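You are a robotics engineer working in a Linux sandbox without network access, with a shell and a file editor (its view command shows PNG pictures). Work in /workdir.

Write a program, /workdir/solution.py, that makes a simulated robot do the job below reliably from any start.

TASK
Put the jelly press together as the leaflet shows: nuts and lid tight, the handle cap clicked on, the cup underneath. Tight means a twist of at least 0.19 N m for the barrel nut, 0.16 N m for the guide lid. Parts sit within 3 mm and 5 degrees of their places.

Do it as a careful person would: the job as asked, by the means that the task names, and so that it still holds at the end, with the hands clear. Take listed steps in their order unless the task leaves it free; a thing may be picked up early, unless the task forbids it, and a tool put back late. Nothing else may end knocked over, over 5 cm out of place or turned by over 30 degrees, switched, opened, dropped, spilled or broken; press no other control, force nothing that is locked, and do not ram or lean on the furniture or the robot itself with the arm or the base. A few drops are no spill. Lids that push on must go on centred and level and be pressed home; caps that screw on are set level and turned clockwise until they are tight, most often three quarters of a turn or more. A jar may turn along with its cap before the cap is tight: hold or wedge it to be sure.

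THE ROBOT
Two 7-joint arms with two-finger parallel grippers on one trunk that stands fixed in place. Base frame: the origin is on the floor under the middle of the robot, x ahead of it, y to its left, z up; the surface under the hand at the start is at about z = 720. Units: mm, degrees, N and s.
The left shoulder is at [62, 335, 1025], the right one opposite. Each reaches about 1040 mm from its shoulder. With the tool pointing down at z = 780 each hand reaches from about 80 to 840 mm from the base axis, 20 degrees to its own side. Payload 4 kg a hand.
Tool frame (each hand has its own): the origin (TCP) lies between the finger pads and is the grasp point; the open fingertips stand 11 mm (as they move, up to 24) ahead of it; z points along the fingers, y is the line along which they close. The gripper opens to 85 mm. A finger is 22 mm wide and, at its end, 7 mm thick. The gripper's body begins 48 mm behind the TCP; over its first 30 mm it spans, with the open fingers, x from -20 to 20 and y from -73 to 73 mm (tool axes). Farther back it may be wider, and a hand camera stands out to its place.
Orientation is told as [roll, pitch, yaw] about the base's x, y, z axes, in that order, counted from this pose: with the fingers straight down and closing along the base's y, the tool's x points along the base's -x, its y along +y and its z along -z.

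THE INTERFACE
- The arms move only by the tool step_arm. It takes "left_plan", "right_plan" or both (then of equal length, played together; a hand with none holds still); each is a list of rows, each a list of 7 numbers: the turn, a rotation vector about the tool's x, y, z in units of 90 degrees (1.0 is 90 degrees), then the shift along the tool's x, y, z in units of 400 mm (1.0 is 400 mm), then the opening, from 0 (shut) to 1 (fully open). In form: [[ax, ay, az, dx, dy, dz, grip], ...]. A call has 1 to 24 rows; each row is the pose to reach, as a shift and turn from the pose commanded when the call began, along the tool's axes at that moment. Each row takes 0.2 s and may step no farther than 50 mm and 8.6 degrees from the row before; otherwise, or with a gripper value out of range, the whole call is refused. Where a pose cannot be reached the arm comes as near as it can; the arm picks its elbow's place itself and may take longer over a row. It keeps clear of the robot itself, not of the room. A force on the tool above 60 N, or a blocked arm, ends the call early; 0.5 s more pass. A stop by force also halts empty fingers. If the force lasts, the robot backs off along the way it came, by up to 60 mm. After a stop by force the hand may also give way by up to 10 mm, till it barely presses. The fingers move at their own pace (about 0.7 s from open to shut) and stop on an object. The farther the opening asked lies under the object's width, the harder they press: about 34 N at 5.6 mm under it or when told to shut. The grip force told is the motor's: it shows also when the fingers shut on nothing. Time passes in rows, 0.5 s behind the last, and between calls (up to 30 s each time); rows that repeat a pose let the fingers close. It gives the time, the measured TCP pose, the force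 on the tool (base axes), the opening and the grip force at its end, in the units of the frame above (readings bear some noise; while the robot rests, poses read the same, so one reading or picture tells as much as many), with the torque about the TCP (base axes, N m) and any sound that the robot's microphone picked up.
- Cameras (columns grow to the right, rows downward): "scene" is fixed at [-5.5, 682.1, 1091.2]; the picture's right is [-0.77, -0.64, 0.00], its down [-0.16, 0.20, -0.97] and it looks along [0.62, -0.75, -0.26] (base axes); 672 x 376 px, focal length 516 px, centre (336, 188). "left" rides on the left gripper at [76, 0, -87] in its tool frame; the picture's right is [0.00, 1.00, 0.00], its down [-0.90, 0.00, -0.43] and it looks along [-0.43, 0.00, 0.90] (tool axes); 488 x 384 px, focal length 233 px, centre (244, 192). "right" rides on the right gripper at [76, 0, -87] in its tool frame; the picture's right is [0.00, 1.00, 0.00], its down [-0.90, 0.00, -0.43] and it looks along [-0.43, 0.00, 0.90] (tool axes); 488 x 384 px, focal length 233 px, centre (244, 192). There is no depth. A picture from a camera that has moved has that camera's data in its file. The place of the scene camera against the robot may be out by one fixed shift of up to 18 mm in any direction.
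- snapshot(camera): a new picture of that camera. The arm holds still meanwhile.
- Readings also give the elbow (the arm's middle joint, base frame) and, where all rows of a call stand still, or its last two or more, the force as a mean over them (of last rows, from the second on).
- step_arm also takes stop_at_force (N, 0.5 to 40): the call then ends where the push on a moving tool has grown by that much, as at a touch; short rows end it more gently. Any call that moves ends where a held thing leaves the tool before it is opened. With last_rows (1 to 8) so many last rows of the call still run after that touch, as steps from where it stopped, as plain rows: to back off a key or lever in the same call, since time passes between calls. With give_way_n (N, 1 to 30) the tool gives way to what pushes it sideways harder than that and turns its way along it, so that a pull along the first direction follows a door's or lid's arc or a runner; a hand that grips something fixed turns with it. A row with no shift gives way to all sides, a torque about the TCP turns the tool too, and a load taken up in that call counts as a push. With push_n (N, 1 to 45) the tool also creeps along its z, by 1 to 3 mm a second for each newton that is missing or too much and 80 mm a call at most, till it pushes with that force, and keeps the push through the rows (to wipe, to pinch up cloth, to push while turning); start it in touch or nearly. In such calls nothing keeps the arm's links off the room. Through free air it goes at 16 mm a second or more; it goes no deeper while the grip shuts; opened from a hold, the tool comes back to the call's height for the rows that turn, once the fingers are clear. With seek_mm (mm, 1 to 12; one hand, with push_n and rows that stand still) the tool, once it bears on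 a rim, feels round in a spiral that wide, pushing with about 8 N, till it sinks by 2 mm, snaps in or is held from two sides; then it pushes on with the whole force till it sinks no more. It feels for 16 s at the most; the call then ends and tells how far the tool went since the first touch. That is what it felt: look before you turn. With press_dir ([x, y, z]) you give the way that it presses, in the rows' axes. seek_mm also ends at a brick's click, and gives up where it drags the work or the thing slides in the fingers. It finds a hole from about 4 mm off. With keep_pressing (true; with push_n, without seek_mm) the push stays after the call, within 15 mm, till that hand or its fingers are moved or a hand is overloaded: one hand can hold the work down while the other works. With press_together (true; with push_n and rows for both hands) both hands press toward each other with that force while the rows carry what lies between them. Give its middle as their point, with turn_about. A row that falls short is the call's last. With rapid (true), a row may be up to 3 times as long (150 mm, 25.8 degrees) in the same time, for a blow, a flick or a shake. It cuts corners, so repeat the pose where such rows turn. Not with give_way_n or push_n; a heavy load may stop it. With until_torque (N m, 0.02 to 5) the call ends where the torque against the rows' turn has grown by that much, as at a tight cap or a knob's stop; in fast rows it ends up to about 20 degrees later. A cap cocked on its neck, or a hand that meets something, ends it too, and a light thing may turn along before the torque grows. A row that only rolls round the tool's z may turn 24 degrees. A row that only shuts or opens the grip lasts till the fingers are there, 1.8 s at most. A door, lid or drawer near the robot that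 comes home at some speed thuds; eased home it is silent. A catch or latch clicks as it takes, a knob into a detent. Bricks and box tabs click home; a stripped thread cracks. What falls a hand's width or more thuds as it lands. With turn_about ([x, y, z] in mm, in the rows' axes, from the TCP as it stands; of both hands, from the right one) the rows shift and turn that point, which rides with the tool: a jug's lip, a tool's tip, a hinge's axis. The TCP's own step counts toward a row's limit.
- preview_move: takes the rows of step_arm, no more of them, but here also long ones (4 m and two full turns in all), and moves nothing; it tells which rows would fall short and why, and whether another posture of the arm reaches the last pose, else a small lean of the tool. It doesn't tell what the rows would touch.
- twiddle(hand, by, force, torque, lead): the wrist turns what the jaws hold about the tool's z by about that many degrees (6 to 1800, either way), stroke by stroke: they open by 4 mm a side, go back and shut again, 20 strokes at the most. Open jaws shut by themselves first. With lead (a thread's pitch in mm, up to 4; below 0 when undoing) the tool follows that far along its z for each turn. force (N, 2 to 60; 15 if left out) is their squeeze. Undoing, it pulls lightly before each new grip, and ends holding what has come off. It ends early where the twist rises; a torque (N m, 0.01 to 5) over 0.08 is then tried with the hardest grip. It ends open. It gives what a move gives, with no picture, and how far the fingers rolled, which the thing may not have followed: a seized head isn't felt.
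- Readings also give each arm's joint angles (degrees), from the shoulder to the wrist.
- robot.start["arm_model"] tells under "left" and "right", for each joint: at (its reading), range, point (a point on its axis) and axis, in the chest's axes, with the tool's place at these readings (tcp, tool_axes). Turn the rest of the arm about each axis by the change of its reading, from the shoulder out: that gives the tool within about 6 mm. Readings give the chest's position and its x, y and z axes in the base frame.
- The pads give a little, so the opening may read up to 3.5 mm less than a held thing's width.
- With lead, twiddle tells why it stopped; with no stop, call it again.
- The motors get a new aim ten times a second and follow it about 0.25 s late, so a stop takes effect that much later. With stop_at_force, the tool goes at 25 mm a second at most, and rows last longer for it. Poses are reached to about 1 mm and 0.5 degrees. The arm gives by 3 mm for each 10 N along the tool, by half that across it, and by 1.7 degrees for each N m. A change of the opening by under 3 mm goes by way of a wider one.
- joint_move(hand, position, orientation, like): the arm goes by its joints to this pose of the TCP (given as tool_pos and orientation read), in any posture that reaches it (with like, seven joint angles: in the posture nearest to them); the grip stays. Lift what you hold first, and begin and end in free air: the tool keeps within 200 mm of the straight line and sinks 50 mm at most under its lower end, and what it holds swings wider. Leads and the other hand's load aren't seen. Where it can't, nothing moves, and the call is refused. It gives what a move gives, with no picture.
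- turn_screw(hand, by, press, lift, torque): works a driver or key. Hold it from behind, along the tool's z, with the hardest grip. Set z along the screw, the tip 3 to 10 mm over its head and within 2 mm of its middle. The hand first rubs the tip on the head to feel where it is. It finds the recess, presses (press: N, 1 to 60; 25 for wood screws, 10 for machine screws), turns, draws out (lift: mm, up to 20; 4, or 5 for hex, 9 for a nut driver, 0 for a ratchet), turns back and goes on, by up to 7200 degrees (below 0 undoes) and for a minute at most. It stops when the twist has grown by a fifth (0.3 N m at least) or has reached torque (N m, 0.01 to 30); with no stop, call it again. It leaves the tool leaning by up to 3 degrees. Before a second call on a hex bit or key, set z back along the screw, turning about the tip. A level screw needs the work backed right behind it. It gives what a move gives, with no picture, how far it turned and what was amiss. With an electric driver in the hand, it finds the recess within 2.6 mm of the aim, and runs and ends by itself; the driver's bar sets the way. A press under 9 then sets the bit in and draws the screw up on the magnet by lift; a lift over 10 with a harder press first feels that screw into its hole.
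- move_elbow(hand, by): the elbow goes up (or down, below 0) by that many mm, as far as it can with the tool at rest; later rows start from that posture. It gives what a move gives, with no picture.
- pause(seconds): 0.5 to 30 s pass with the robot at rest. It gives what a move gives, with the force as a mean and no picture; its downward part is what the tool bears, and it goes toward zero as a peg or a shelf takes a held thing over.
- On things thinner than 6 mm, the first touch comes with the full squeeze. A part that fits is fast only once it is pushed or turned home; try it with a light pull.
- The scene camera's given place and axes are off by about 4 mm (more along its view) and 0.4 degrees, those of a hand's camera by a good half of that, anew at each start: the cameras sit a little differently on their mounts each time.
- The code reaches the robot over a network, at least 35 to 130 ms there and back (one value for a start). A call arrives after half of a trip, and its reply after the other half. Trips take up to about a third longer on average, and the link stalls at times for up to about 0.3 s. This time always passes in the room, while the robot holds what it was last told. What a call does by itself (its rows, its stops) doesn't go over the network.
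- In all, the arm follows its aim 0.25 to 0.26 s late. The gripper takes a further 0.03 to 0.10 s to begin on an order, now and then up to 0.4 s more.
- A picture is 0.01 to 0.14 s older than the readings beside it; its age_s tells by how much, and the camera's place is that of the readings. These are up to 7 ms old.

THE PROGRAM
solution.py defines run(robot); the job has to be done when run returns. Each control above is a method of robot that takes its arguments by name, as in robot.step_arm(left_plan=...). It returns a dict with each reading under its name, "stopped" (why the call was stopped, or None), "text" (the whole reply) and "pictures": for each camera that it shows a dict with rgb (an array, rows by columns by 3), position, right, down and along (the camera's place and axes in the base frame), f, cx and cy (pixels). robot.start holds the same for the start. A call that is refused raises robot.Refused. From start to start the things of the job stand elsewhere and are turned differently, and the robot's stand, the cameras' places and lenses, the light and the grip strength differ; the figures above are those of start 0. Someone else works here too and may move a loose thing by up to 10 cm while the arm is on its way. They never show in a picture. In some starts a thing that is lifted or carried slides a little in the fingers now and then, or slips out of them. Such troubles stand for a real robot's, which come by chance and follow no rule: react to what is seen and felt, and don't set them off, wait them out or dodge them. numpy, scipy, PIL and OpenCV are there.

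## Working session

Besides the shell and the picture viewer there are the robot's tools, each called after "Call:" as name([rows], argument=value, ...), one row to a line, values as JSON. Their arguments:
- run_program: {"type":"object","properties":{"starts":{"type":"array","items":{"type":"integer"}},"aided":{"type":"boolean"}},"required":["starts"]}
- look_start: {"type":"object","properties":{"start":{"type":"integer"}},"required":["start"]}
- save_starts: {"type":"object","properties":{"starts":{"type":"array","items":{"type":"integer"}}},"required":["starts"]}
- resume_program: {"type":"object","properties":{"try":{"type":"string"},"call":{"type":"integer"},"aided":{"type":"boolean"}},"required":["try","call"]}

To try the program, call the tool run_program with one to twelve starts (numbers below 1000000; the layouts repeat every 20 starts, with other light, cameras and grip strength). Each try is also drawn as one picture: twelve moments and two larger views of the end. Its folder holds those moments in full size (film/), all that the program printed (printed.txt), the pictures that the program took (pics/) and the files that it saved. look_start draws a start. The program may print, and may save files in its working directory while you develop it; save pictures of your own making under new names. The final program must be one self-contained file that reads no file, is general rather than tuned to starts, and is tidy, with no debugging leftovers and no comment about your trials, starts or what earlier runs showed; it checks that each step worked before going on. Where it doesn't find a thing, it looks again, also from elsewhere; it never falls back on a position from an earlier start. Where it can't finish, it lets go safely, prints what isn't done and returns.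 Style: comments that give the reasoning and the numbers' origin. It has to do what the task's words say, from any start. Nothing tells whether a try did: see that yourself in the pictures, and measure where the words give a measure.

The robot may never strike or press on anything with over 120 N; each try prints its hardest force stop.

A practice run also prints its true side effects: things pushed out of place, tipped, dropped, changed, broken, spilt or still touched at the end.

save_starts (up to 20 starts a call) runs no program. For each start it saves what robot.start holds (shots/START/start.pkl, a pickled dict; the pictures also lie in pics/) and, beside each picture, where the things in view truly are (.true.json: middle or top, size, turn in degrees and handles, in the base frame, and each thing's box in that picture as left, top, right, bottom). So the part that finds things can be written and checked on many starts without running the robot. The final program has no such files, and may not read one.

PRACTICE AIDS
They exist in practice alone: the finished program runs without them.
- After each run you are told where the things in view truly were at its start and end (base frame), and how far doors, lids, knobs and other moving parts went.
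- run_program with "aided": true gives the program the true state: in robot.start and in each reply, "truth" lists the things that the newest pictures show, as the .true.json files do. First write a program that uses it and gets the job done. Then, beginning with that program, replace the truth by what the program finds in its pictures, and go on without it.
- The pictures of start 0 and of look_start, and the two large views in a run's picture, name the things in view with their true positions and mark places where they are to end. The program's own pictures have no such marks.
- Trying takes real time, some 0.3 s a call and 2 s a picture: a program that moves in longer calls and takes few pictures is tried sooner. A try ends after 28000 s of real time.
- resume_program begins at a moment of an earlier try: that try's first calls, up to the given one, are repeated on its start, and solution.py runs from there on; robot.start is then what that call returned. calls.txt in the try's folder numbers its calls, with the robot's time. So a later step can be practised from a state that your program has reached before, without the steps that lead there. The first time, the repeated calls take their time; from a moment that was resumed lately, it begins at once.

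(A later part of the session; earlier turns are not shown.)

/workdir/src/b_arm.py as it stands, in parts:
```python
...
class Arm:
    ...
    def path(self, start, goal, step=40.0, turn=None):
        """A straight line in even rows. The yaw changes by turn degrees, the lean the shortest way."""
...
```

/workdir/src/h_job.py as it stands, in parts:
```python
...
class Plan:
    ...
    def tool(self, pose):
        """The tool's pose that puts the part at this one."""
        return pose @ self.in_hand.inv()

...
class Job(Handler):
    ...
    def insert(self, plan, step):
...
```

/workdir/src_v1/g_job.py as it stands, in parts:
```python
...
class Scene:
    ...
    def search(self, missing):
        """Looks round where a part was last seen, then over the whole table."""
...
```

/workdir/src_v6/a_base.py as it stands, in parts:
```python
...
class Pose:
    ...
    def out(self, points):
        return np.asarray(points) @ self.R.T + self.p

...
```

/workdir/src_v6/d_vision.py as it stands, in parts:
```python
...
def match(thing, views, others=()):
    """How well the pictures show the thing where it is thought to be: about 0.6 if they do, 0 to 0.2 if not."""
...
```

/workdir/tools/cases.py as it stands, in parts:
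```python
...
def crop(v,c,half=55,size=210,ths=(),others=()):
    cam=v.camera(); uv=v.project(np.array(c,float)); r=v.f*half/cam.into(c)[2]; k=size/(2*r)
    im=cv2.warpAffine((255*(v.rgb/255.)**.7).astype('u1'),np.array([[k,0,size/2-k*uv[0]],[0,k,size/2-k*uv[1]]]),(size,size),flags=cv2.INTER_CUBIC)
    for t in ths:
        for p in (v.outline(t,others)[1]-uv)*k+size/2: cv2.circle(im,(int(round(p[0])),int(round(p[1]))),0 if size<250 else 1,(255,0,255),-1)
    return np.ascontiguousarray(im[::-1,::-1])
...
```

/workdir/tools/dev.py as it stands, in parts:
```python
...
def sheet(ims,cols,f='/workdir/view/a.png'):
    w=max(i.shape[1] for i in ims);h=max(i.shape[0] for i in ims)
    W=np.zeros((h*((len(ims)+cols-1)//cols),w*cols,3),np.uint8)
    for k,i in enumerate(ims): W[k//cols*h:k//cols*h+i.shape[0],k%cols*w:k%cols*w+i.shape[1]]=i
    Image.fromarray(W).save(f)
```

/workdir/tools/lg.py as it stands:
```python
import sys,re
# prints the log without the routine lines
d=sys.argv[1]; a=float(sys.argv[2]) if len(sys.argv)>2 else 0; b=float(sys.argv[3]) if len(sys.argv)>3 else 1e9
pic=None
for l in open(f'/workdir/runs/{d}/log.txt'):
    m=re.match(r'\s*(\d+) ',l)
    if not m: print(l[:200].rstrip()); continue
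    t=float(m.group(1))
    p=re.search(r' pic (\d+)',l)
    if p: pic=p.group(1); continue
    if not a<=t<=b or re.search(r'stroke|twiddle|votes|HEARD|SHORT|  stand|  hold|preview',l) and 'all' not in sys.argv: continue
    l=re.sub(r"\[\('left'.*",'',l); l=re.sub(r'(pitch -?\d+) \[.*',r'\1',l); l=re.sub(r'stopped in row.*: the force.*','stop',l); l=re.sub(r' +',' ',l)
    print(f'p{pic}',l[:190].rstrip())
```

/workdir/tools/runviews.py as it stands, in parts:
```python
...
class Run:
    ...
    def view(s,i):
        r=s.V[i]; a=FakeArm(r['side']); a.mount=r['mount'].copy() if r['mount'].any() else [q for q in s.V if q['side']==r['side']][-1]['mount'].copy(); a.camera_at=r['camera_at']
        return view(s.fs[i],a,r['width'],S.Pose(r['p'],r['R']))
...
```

```bash
cd /workdir; for s in 112 113 114 115 116 117 118 119 120 121 122 123; do echo -n "$s: "; grep -E "twiddle" runs/029_start$s/log.txt | sed -E 's/.*twiddle //' | cut -c1-60 | sort | uniq -c | tr '\n' ';'; grep -c -E "HEARD.*(snap|click)" runs/029_start$s/log.txt; done; python3 tools/lg.py 029_start123 850 1320 | cut -c1-220
```

```text
112:       2 the twist at the wrist rose to the torque asked for 11.0 Non;      1 the twist at the wrist rose to the torque asked for 21.0 Non;1
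113:       3 the twist at the wrist rose to the torque asked for 11.0 Non;1
114:       3 the twist at the wrist rose to the torque asked for 11.0 Non;1
115:       2 the twist at the wrist rose to the torque asked for 11.0 Non;      1 the twist at the wrist rose to the torque asked for 21.0 Non;1
116:       2 the twist at the wrist rose to the torque asked for 11.0 Non;      1 the twist at the wrist rose to the torque asked for 37.0 Non;1
117:       3 the twist at the wrist rose to the torque asked for 11.0 Non;1
118:       1 the twist at the wrist rose to the torque asked for 11.0 Non;      1 the twist at the wrist rose to the torque asked for 16.0 Non;      1 the twist at the wrist rose to the torque asked for 35.0 Non;1
119:       3 the twist at the wrist rose to the torque asked for 11.0 Non;1
120:       1 the twist at the wrist rose to the torque asked for 1.0 None;      1 the twist at the wrist rose to the torque asked for 10.0 Non;      1 the twist at the wrist rose to the torque asked for 11.0 Non;1
121:       2 the twist at the wrist rose to the torque asked for 11.0 Non;      1 the twist at the wrist rose to the torque asked for 2.0 None;1
122:       1 the twist at the wrist rose to the torque asked for 10.0 Non;      1 the twist at the wrist rose to the torque asked for 11.0 Non;      1 the twist at the wrist rose to the torque asked for 27.0 Non;1
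123:       1 the twist at the wrist rose to the torque asked for 10.0 Non;      1 the twist at the wrist rose to the torque asked for 11.0 Non;      1 the twist at the wrist rose to the torque asked for 27.0 Non;1
p65  850 seated lid 0.67 like 0.92 [ -0.2 0.1 128. ] -0.1
p65  907 bar right at [371. 45. 720.] yaw -88 to -86 pitch 0
p66  911 sees bar 0.69 [0.4 0. 0. ]
p67  918 sees bar 0.68 [ 0. -0.8 0. ]
p67  919 grip 18.0 40.8 [-1.2 0. 27.5]
p68  932 lowered bar short -1.4 xy [-0.4 -0. ] [0.8 0.3 1.6]
p69  936 seated bar 0.72 like 0.97 [ 0.2 0.3 183. ] 0.2
p69  936 cap right at [362. -54. 720.] yaw -30 to -36 pitch 0
p70  942 sees cap 0.64 [-0.3 0.1 0. ]
p71  950 sees cap 0.54 [-0.5 0.2 0. ]
p71  951 grip 19.8 41.0 [ 0.4 0. 27.3]
p72  962 lowered cap short -1.7 xy [-0.2 -0. ] [ 0.4 0.6 -0.2]
p73  966 seated cap 0.04 like 0.0 [ 0. 0. 197.5] 0.0
p73  966 TROUBLE the cap does not show in its place
p76  978 seated cap 0.06 like 0.02 [ -0. -0. 197.5] 0.0
p76  978 found cap 0.53 [512. 60. 827.] axis [ 0.98 -0.2 0. ] next [(0.51, [-1.0, 0.2, 0.0])]
p80  1003 found cap 0.41 [526. 56. 826.] axis [-0.96 0.26 0.08] next [(0.36, [-0.0, 0.1, 1.0])]
p80  1003 cap right at [526. 56. 826.] yaw 165 to -15 pitch 43
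p81  1017 out of sight
p82  1023 out of sight
p82  1024 grip 18.3 40.7 [ 3.7 0. 29. ]
p82  1033 TROUBLE bringing the cap to its place: stopped in row 3 (right hand): the held thing left the tool; the commanded pose is now the measured one
p85  1064 seated cap 0.06 like 0.03 [ -0. -0.1 199. ] 0.0
p85  1064 found cap 0.85 [489. 208. 720.] axis [0. 0. 1.] next [(0.64, [0.2, 1.0, 0.0])]
p89  1087 found cap 0.9 [489. 209. 720.] axis [0. 0. 1.] next [(0.44, [-0.0, -0.0, -1.0])]
p89  1087 cap left at [489. 209. 720.] yaw -150 to -156 pitch 0
p90  1092 sees cap 0.64 [0. 0.4 0. ]
p91  1099 sees cap 0.6 [ 0.4 -0.1 0. ]
p91  1100 grip 19.6 40.4 [ 0.6 0. 28.1]
p92  1109 lowered cap short -1.4 xy [ 0.2 -0.1] [-0.2 -0.3 1.5]
p93  1113 seated cap 0.57 like 0.97 [ 0. -0.1 198.9] -0.0
p93  1119 touch -1.4
p93  1122 press 15 {} [-0.4 -0.1 15.7] None {'stopped': None, 'time': 1121.9, 'heard': 'snap'}
p93  1125 cup left at [ 385. -142. 720.] yaw 168 to -176 pitch -8
p94  1130 sees cup 0.64 [-0.4 0.1 0. ]
p95  1134 sees cup 0.68 [-0.2 0.1 0. ]
p95  1136 grip 13.8 41.1 [-66.1 0. 62.6]
p95  1138 TROUBLE carrying the cup: stopped in row 4 (left hand): the held thing left the tool; the commanded pose is now the measured one
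p98  1156 seated cup -0.08 like 0.0 [ 0. -1. 14.] 0.0
p98  1156 found cup 0.71 [ 396. -145. 720.] axis [0. 0. 1.] next [(0.56, [-0.0, 0.0, -1.0])]
p102  1206 found cup 0.64 [ 396. -145. 720.] axis [0. 0. 1.] next [(0.36, [-0.0, 0.0, -1.0])]
p102  1206 cup left at [ 396. -145. 720.] yaw 166 to -176 pitch -8
p103  1240 sees cup 0.66 [-0.6 0.2 0. ]
p104  1245 sees cup 0.68 [ 0.5 -0.3 0. ]
p104  1247 grip 14.2 41.5 [-65.6 0. 61.5]
p105  1272 lowered cup short 1.1 xy [-0.4 0.5] [0. 0.6 0.8]
p105  1276 home [ 0.3 1.8 17.6] [ 1.4 -0.3 -1. ]
p105  1278 lowered cup short 0.8 xy [-0.9 0.1] [ 0.4 -0.3 0.3]
p106  1284 seated cup 0.49 like 1.0 [-0. 1.6 14.1] 0.2
p110  1302 seated nut 0.54 like 0.96 [-65. -0.2 102.1] -0.0
p110  1302 seated nut 0.53 like 0.99 [ 65. 0.1 102.2] -0.0
p110  1302 seated lid 0.69 like 0.92 [ -0.4 0.2 122.2] -0.1
p110  1302 seated bar 0.68 like 0.89 [ 0.2 0.2 183.1] 0.4
p110  1302 seated cap 0.69 like 1.0 [ -0.1 -0.2 197.3] -0.0
p110  1302 seated cup 0.55 like 0.63 [ 0.1 1.5 14.1] 0.3
p110  1302 END 9
```

View /workdir/runs/029_start123/film.png

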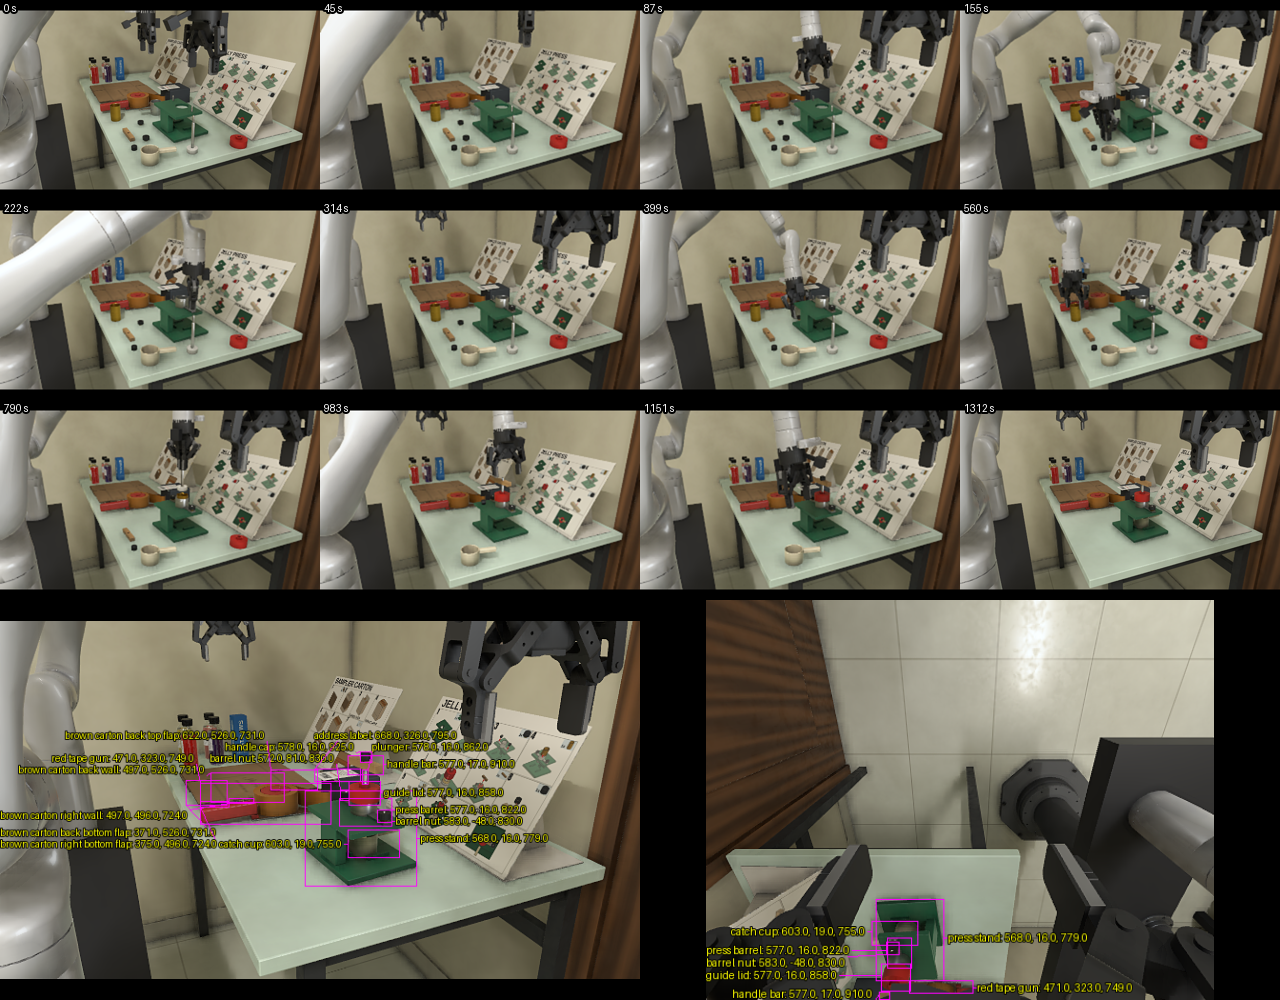

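```bash
cd /workdir; export OMP_NUM_THREADS=1 OPENBLAS_NUM_THREADS=1; python3 tools/lg.py 029_start123 949 968 all | cut -c1-250; grep -h "lowered cap" runs/029_start1*/log.txt runs/026_start1*/log.txt | cut -c1-100; cat > /tmp/v3.py <<'E'
import sys; sys.path.insert(0,'/workdir/tools')
from cases import *
ims=[]
r=Run('029_start123')
for i in (71,72,73,91,92,93):
    v=r.view(i); ims.append(crop(v,v.tool.out((0,0,27)),45,400))
sheet(ims,3)
E
python3 /tmp/v3.py; grep -n "" runs/029_start123/calls.txt | awk -F'[ \t]+' '1' | sed -n '1,3p'
```

```text
p71  950 sees cap 0.54 [-0.5 0.2 0. ]
p71  951 grip 19.8 41.0 [ 0.4 0. 27.3]
p72  956 hold -0.04 0.0 shift [-0. -0. -2.2] turn [ 0. 0.1 -0. ] true slid
p72  956 stand 0.8 0.2 was
p72  962 lowered cap short -1.7 xy [-0.2 -0. ] [ 0.4 0.6 -0.2]
p72  963 HEARD thud
p73  966 seated cap 0.04 like 0.0 [ 0. 0. 197.5] 0.0
p73  966 TROUBLE the cap does not show in its place
  734   lowered cap short -0.4 xy [ 0.6 -0.4] [0.  0.3 2.6]
  756   lowered cap short -0.4 xy [-0.2  0.3] [0.6 0.9 2.1]
  681   lowered cap short 0.1 xy [0.5 0.2] [-0.7 -0.6  0.2]
  868   lowered cap short -0.2 xy [0.  0.4] [0.5 0.1 2.5]
  704   lowered cap short -0.3 xy [-0.4  0.5] [ 1.3 -1.1  1.5]
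  836   lowered cap short -0.1 xy [1.1 0.2] [ 0.  -0.5  2.6]
  700   lowered cap short -0.3 xy [-0.2 -0.4] [ 0.4 -0.4  3.5]
 1342   lowered cap short -0.4 xy [-0.   0.4] [ 1.   0.1 -0.2]
  693   lowered cap short -0.1 xy [-0.4  0.2] [-0.1  0.1  2.8]
  713   lowered cap short -0.4 xy [ 0.8 -0.4] [ 0.4 -0.5  3.6]
  714   lowered cap short -0.7 xy [-0.  -0.4] [-0.2 -0.3  1.4]
  962   lowered cap short -1.7 xy [-0.2 -0. ] [ 0.4  0.6 -0.2]
 1109   lowered cap short -1.4 xy [ 0.2 -0.1] [-0.2 -0.3  1.5]
  715   lowered cap short 11.3 xy [ 0.  -0.2] [0.4 0.3 1.3] stopped in row 3 (left hand): the force 
  750   lowered cap short 0.4 xy [ 0.5 -0. ] [-1.  -1.7  3.4] 
  786   lowered cap short 9.9 xy [ 0.4 -0.4] [-0.5  0.   0.9] stopped in row 4 (left hand): the forc
  820   lowered cap short -0.9 xy [0.  0.2] [0.7 0.  1.6] 
  932   lowered cap short 9.0 xy [ 0.8 -1.1] [0.4 0.  0.6] stopped in row 4 (left hand): the force o
  965   lowered cap short -1.6 xy [ 0.1 -0.4] [-0.5  0.2  0.8] 
 1012   lowered cap short 10.9 xy [ 0.4 -0.1] [-0.6  1.   1.2] stopped in row 3 (left hand): the for
 1047   lowered cap short 0.1 xy [0.7 0.1] [-1.   0.6  4.1] 
 1084   lowered cap short 10.8 xy [ 0.1 -0.4] [-0.2  0.   1.2] stopped in row 3 (left hand): the for
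 1120   lowered cap short -0.2 xy [ 0.6 -0.2] [ 0.  -0.1  2.8] 
  703   lowered cap short -0.5 xy [0.  0.3] [0.1 0.6 2.7] 
  693   lowered cap short -0.2 xy [ 0.4 -0.1] [ 0.5 -0.1  1.8] stopped in row 7 (left hand): the for
  730   lowered cap short -0.6 xy [-0.3  0.8] [-0.6  0.3  2.9] 
  732   lowered cap short -0.8 xy [ 0.4 -0. ] [-1.3  0.6  2.7] 
  717   lowered cap short -0.3 xy [0.2 0.7] [-0.1  0.1  2.2] 
  815   lowered cap short -0.3 xy [-0.6 -0.3] [1.5 1.7 0. ] 
  712   lowered cap short -0.2 xy [0.6 0.1] [-0.1  0.1  3.1] 
  786   lowered cap short -0.4 xy [-0.4  1.5] [0.2 0.  4. ] 
  785   lowered cap short -0.4 xy [-0.6  0.2] [-0.3 -0.4  0.6] 
 1021   lowered cap short -0.2 xy [-0.   0.3] [-0.2 -0.1  2.7] 
  732   lowered cap short -0.4 xy [ 0.2 -0.2] [0.  1.2 3.6] 
1:1 0.8 s step_arm
2:2 6.2 s step_arm
3:3 9.3 s step_arm
```

View /workdir/view/a.png

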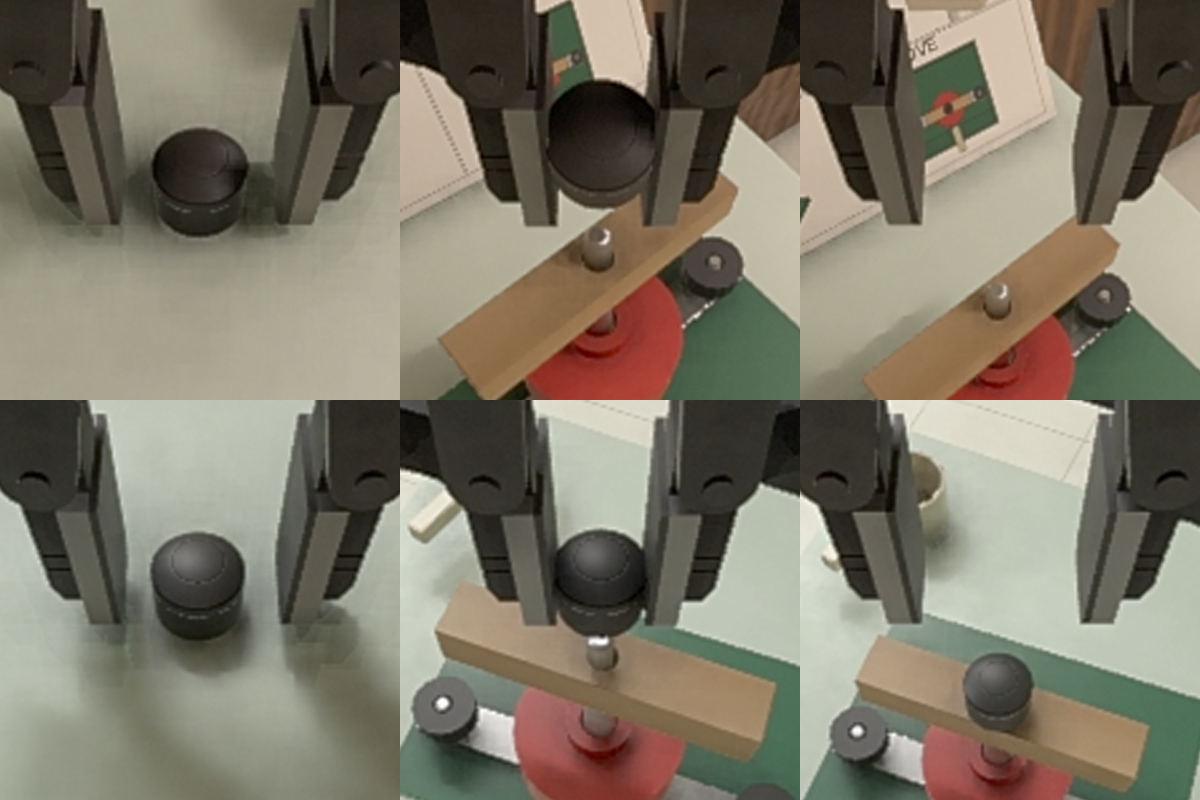

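```bash
cd /workdir; cat > /tmp/h.py <<'E'
import glob,re,collections,numpy as np
D=collections.defaultdict(list)
for f in sorted(glob.glob('/workdir/runs/02[345679]_start*/log.txt')):
    L=open(f).read().splitlines(); kind=None; pic=None
    for i,l in enumerate(L):
        m=re.match(r'\s*\d+ (\w+) (left|right) at',l)
        if m: kind=m.group(1)
        m=re.search(r' pic (\d+)',l)
        if m: pic=int(m.group(1))
        m=re.match(r'\s*\d+\s+hold (\S+) (\S+) shift (\[.*?\]) turn (\[.*?\])',l)
        if m:
            nxt=[re.sub(r' +',' ',x)[:45] for x in L[i+1:i+9] if re.search('lowered|TROUBLE|seated|pushed',x)][:3]
            D[kind].append((float(m.group(1)),float(m.group(2)),f.split('/')[-2],pic,m.group(3),m.group(4),nxt))
for k,v in D.items():
    a=np.array([x[0] for x in v]); print(k,len(v),np.percentile(a,[5,10,25,50,90]).round(2))
    for x in sorted(v)[:5]: print('    ',*x)
E
python3 /tmp/h.py | cut -c1-260; grep -n -E "^ *(95[0-9]|96[0-2])\.|" runs/029_start123/calls.txt | awk '$2>949 && $2<964'
```

```text
barrel 41 [0.41 0.41 0.46 0.49 0.55]
     0.35 0.51 029_start118 14 [-0.1  0.  -3.9] [-0.   0.3 -0. ] [' 135 lowered barrel short 0.2 xy [0.2 0.4] [-', ' 139 seated barrel 0.57 like 0.58 [ 0.3 -0.1 ']
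     0.36 0.55 029_start123 14 [-0.4 -0.  -5. ] [0.  0.8 0.3] [' 137 lowered barrel short 0.0 xy [-0.2 -0.4] ', ' 141 seated barrel 0.56 like 0.75 [-0.4 -0.1 ']
     0.41 0.43 025_start28 139 [-0.5 -0.   0. ] [-0.   0.9  0.1] [' 1614 lowered barrel short 0.4 xy [0.6 0.1] [', ' 1618 seated barrel 0.46 like 0.74 [ 0.1 -0. ']
     0.41 0.46 025_start18 62 [-0.1 -0.  -1.2] [-0.   0.2  0.1] [' 745 lowered barrel short 0.8 xy [-0.2 -0.5] ', ' 749 seated barrel 0.59 like 0.6 [ 0.7 -0.4 7']
     0.41 0.46 029_start120 14 [-0.3 -0.  -0.8] [0.  0.5 0. ] [' 147 lowered barrel short -0.1 xy [-0.3 0.5] ', ' 151 seated barrel 0.59 like 0.62 [ 0.1 -0.3 ']
nut 81 [0.24 0.29 0.35 0.4  0.53]
     0.08 0.37 023_start12 40 [0.1 0.  2.8] [ 0.  -0.9  0. ] [' 569 lowered nut short -1.9 xy [0.4 0.1] [ 0.', ' 573 seated nut 0.44 like 0.97 [ 65. 0.1 107.']
     0.11 0.43 025_start30 36 [0.3 0.  2. ] [-0. -2.  0.] [' 399 lowered nut short 0.1 xy [ 0.2 -0.8] [ 0', ' 403 seated nut 0.55 like 0.97 [-65.1 -0. 107']
     0.2 0.37 025_start28 147 [ 0.2 -0.   1.8] [ 0.  -1.3 -0. ] [' 1798 lowered nut short 9.3 xy [0.2 0.4] [ 0.', ' 1801 pushed 0.0', ' 1806 seated nut 0.39 like 0.99 [ 64.9 0.1 10']
     0.22 0.36 029_start119 72 [0.2 0.  1.4] [-0.  -1.5 -0. ] [' 970 lowered nut short 0.1 xy [-0.1 -0.1] [ 1', ' 974 seated nut 0.44 like 0.95 [ 64.9 0. 107.']
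     0.24 0.32 029_start118 22 [ 0.2  0.  -0.8] [-0.  -1.3  0. ] [' 343 lowered nut short 0.1 xy [1.1 0.5] [0.5 ', ' 347 seated nut 0.4 like 0.97 [ 64.9 0.1 107.']
basket 37 [0.42 0.51 0.6  0.64 0.71]
     0.19 0.53 025_start30 62 [-0.6 -0.  -4.7] [-0.   1.1  0. ] [' 852 lowered basket short -1.7 xy [ 0.1 -0. ]', ' 855 seated basket 0.63 like 0.82 [-0.4 -0.1 ']
     0.24 0.57 025_start28 175 [-0.3  0.  -4. ] [0.  0.4 0. ] [' 2173 lowered basket short -1.6 xy [-0. -0.4]', ' 2176 seated basket 0.61 like 0.8 [-0.1 -0.1 ']
     0.46 0.52 029_start122 26 [0.2 0.  2.4] [-0.  -0.3  0. ] [' 507 lowered basket short -0.9 xy [ 0.3 -0.2]', ' 511 seated basket 0.67 like 0.82 [-0. 0. 74.']
     0.49 0.6 025_start9 42 [ 0.  -0.   1.3] [-0.  -0.1 -0. ] [' 631 lowered basket short -2.2 xy [ 0.6 -0.2]', ' 635 seated basket 0.66 like 0.73 [ 0.1 0.1 7']
     0.53 0.49 026_start104 26 [-0.5 -0.   1.5] [-0.   0.8 -0. ] [' 542 lowered basket short -1.2 xy [-0.2 -0. ]', ' 546 seated basket 0.66 like 0.82 [ 0.1 -0.2 ']
plunger 36 [0.49 0.51 0.54 0.59 0.67]
     0.45 0.47 026_start110 30 [-0.4 -0.   0.9] [-0.   0.3 -0. ] [' 702 lowered plunger short 0.7 xy [ 0.6 -0.1]', ' 707 seated plunger 0.48 like 0.21 [ 0. 0.2 7']
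     0.49 0.5 029_start121 30 [-0.1 -0.   0.6] [-0.   0.1  0. ] [' 544 lowered plunger short 0.3 xy [-0.1 0.2] ', ' 548 seated plunger 0.52 like 0.12 [-0. 0. 77']
     0.49 0.52 026_start109 39 [0.3 0.  0.7] [ 0.  -0.3  0. ] [' 632 lowered plunger short 0.8 xy [-0.1 0.8] ', ' 637 seated plunger 0.54 like 0.27 [-0. -0.2 ']
     0.51 0.58 029_start120 30 [ 0.6 -0.   0.9] [ 0.  -0.5 -0. ] [' 546 lowered plunger short 0.6 xy [ 0.4 -0.1]', ' 550 seated plunger 0.57 like 0.3 [ 0.5 -0. 7']
     0.51 0.59 026_start101 30 [-0.3  0.   2.1] [0.  0.3 0. ] [' 534 lowered plunger short 0.8 xy [ 0.5 -0.8]', ' 539 seated plunger 0.56 like 0.12 [ 0.5 0.3 ']
lid 36 [0.5  0.52 0.56 0.6  0.66]
     0.47 0.63 029_start117 43 [0.1 0.  1.7] [-0.  -0.3  0. ] [' 715 lowered lid short -0.9 xy [-0.1 -0.4] [-', ' 719 seated lid 0.7 like 0.93 [ 0.5 0. 127.9]']
     0.48 0.6 029_start119 84 [ 0.3  0.  -1. ] [-0.  -1.1  0. ] [' 1213 lowered lid short 0.6 xy [-1.1 -0.4] [-', ' 1217 seated lid 0.66 like 0.88 [ 0.6 -0.7 12']
     0.51 0.54 026_start106 43 [ 0.2 -0.   0.5] [-0.  -0.7 -0. ] [' 698 lowered lid short 1.1 xy [1.2 0.1] [-0.9', ' 701 seated lid 0.66 like 0.93 [ -0.7 0.5 127']
     0.51 0.58 026_start104 34 [ 0.3 -0.   1.2] [-0.  -1.2 -0. ] [' 613 lowered lid short 0.2 xy [-0.4 0.1] [-0.', ' 617 seated lid 0.67 like 0.92 [ 0.1 -0.2 128']
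     0.53 0.53 026_start109 43 [0.  0.  0.4] [-0. -0.  0.] [' 669 lowered lid short 0.8 xy [0.1 0.7] [2.1 ', ' 673 seated lid 0.64 like 0.91 [ -0.1 0.4 127']
bar 31 [0.21 0.33 0.52 0.57 0.63]
     0.17 0.55 025_start28 211 [-0.9  0.  -4.2] [-0.   7.1  0. ] [' 2610 lowered bar short 0.0 xy [-0.5 -0.4] [ ', ' 2614 seated bar 0.71 like 0.89 [ -0.2 -0.6 1']
     0.2 0.6 029_start123 68 [ 0.1  0.  -7.5] [ 0.  -0.8 -0. ] [' 932 lowered bar short -1.4 xy [-0.4 -0. ] [0', ' 936 seated bar 0.72 like 0.97 [ 0.2 0.3 183.']
     0.22 0.61 026_start106 47 [ 0.   0.  -8.7] [-0.  -0.4  0. ] [' 786 lowered bar short -0.1 xy [-0.2 0.9] [1.', ' 789 seated bar 0.66 like 0.92 [ -0.2 -0.3 18']
     0.33 0.64 029_start113 38 [ 0.   0.  -2.7] [ 0.  -0.4  0. ] [' 676 lowered bar short -0.4 xy [-0.4 -0.3] [0', ' 680 seated bar 0.74 like 1.0 [ 0.2 -0.6 183.']
     0.4 0.61 026_start102 38 [ 0.1 -0.  -2. ] [ 0.  -0.7  0. ] [' 644 lowered bar short 22.0 xy [-0.1 -0.1] [0', ' 646 pushed 21.7', ' 652 pushed -2.4']
cap 35 [0.22 0.3  0.36 0.4  0.46]
     -0.04 0.0 029_start123 72 [-0.  -0.  -2.2] [ 0.   0.1 -0. ] [' 962 lowered cap short -1.7 xy [-0.2 -0. ] [ ', ' 966 seated cap 0.04 like 0.0 [ 0. 0. 197.5] ', ' 966 TROUBLE the cap does not show in its pla']
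     0.16 0.47 026_start100 72 [0.2 0.  2.9] [-0.  -1.3  0. ] [' 932 lowered cap short 9.0 xy [ 0.8 -1.1] [0.', ' 934 pushed 8.6', ' 951 pushed 8.7']
     0.25 0.45 026_start100 57 [ 0.2  0.  -1.3] [-0.  -1.7 -0. ] [' 786 lowered cap short 9.9 xy [ 0.4 -0.4] [-0', ' 788 pushed 9.5', ' 805 pushed 9.4']
     0.29 0.44 025_start18 138 [-0.2  0.   2.4] [ 0.   1.6 -0. ] [' 1799 lowered cap short -0.6 xy [ 0.3 -0.9] [', ' 1803 seated cap 0.56 like 0.95 [ 0.1 -0.1 19']
     0.32 0.31 026_start109 51 [ 0.2 -0.  -2.3] [-0.  -1.1  0. ] [' 785 lowered cap short -0.4 xy [-0.6 0.2] [-0', ' 789 seated cap 0.53 like 0.97 [ -0.1 -0.2 19']
cup 29 [0.34 0.39 0.41 0.45 0.54]
     0.23 0.63 029_start117 55 [-0.5  0.  -2.5] [ 0.   1.2 -0. ] [' 889 lowered cup short 0.7 xy [0.5 0.6] [ 0.8', ' 895 lowered cup short 0.7 xy [ 0.9 -0.3] [ 0', ' 901 seated cup 0.54 like 0.96 [-0.1 1.9 14.2']
     0.32 0.53 025_start37 175 [ 0.4 -0.   1.6] [-0. -1.  0.] [' 2140 lowered cup short 0.5 xy [0.9 1.9] [-0.', ' 2147 lowered cup short 0.4 xy [0.8 0.3] [-0.', ' 2153 seated cup 0.56 like 1.0 [ 0. 1.5 14.1]']
     0.37 0.44 026_start108 46 [-0.7  0.  -0.6] [ 0.   1.8 -0. ] [' 839 lowered cup short -0.9 xy [ 0.7 -0.2] [ ', ' 844 lowered cup short -0.7 xy [0.5 0.4] [ 0.', ' 851 seated cup 0.57 like 1.0 [-0.1 0.5 14.1]']
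     0.39 0.41 029_start114 46 [0.4 0.  0.6] [-0. -1.  0.] [' 742 lowered cup short -0.0 xy [ 1. -0.1] [-0', ' 748 lowered cup short 0.2 xy [0.9 0.4] [1. 1', ' 754 seated cup 0.55 like 1.0 [ 0.1 1.6 14.1]']
     0.39 0.54 029_start122 46 [0.5 0.  0.1] [ 0.  -1.3 -0. ] [' 783 lowered cup short 0.7 xy [ 0.7 -0. ] [-0', ' 788 lowered cup short 0.6 xy [1.2 0.1] [ 0.4', ' 794 seated cup 0.57 like 0.94 [ 0.3 1.2 14.1']
516:516 949.1 s step_arm
517:517 949.9 s step_arm
518:518 949.9 s snapshot
519:519 951.1 s step_arm
520:520 951.9 s step_arm
521:521 955.7 s step_arm
522:522 955.7 s snapshot
523:523 956.6 s step_arm
524:524 958.0 s step_arm
525:525 958.7 s step_arm
526:526 959.5 s step_arm
527:527 960.2 s step_arm
528:528 962.2 s step_arm
529:529 963.1 s step_arm
```

```bash
cd /workdir; ls; wc -l src/*
```

```text
build.py
old
pics
runs
shots
solution.py
src
src_v1
src_v2
src_v3
src_v4
src_v5
src_v6
start0
tools
view
    95 src/a_base.py
   230 src/b_arm.py
   191 src/c_shapes.py
   314 src/d_vision.py
   110 src/e_room.py
   166 src/f_parts.py
   255 src/g_scene.py
   548 src/h_job.py
    70 src/x_drop.py
    12 src/x_hand.py
    49 src/x_inject.py
    57 src/x_right.py
    35 src/x_survey.py
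    36 src/z_debug.py
  2168 total
```

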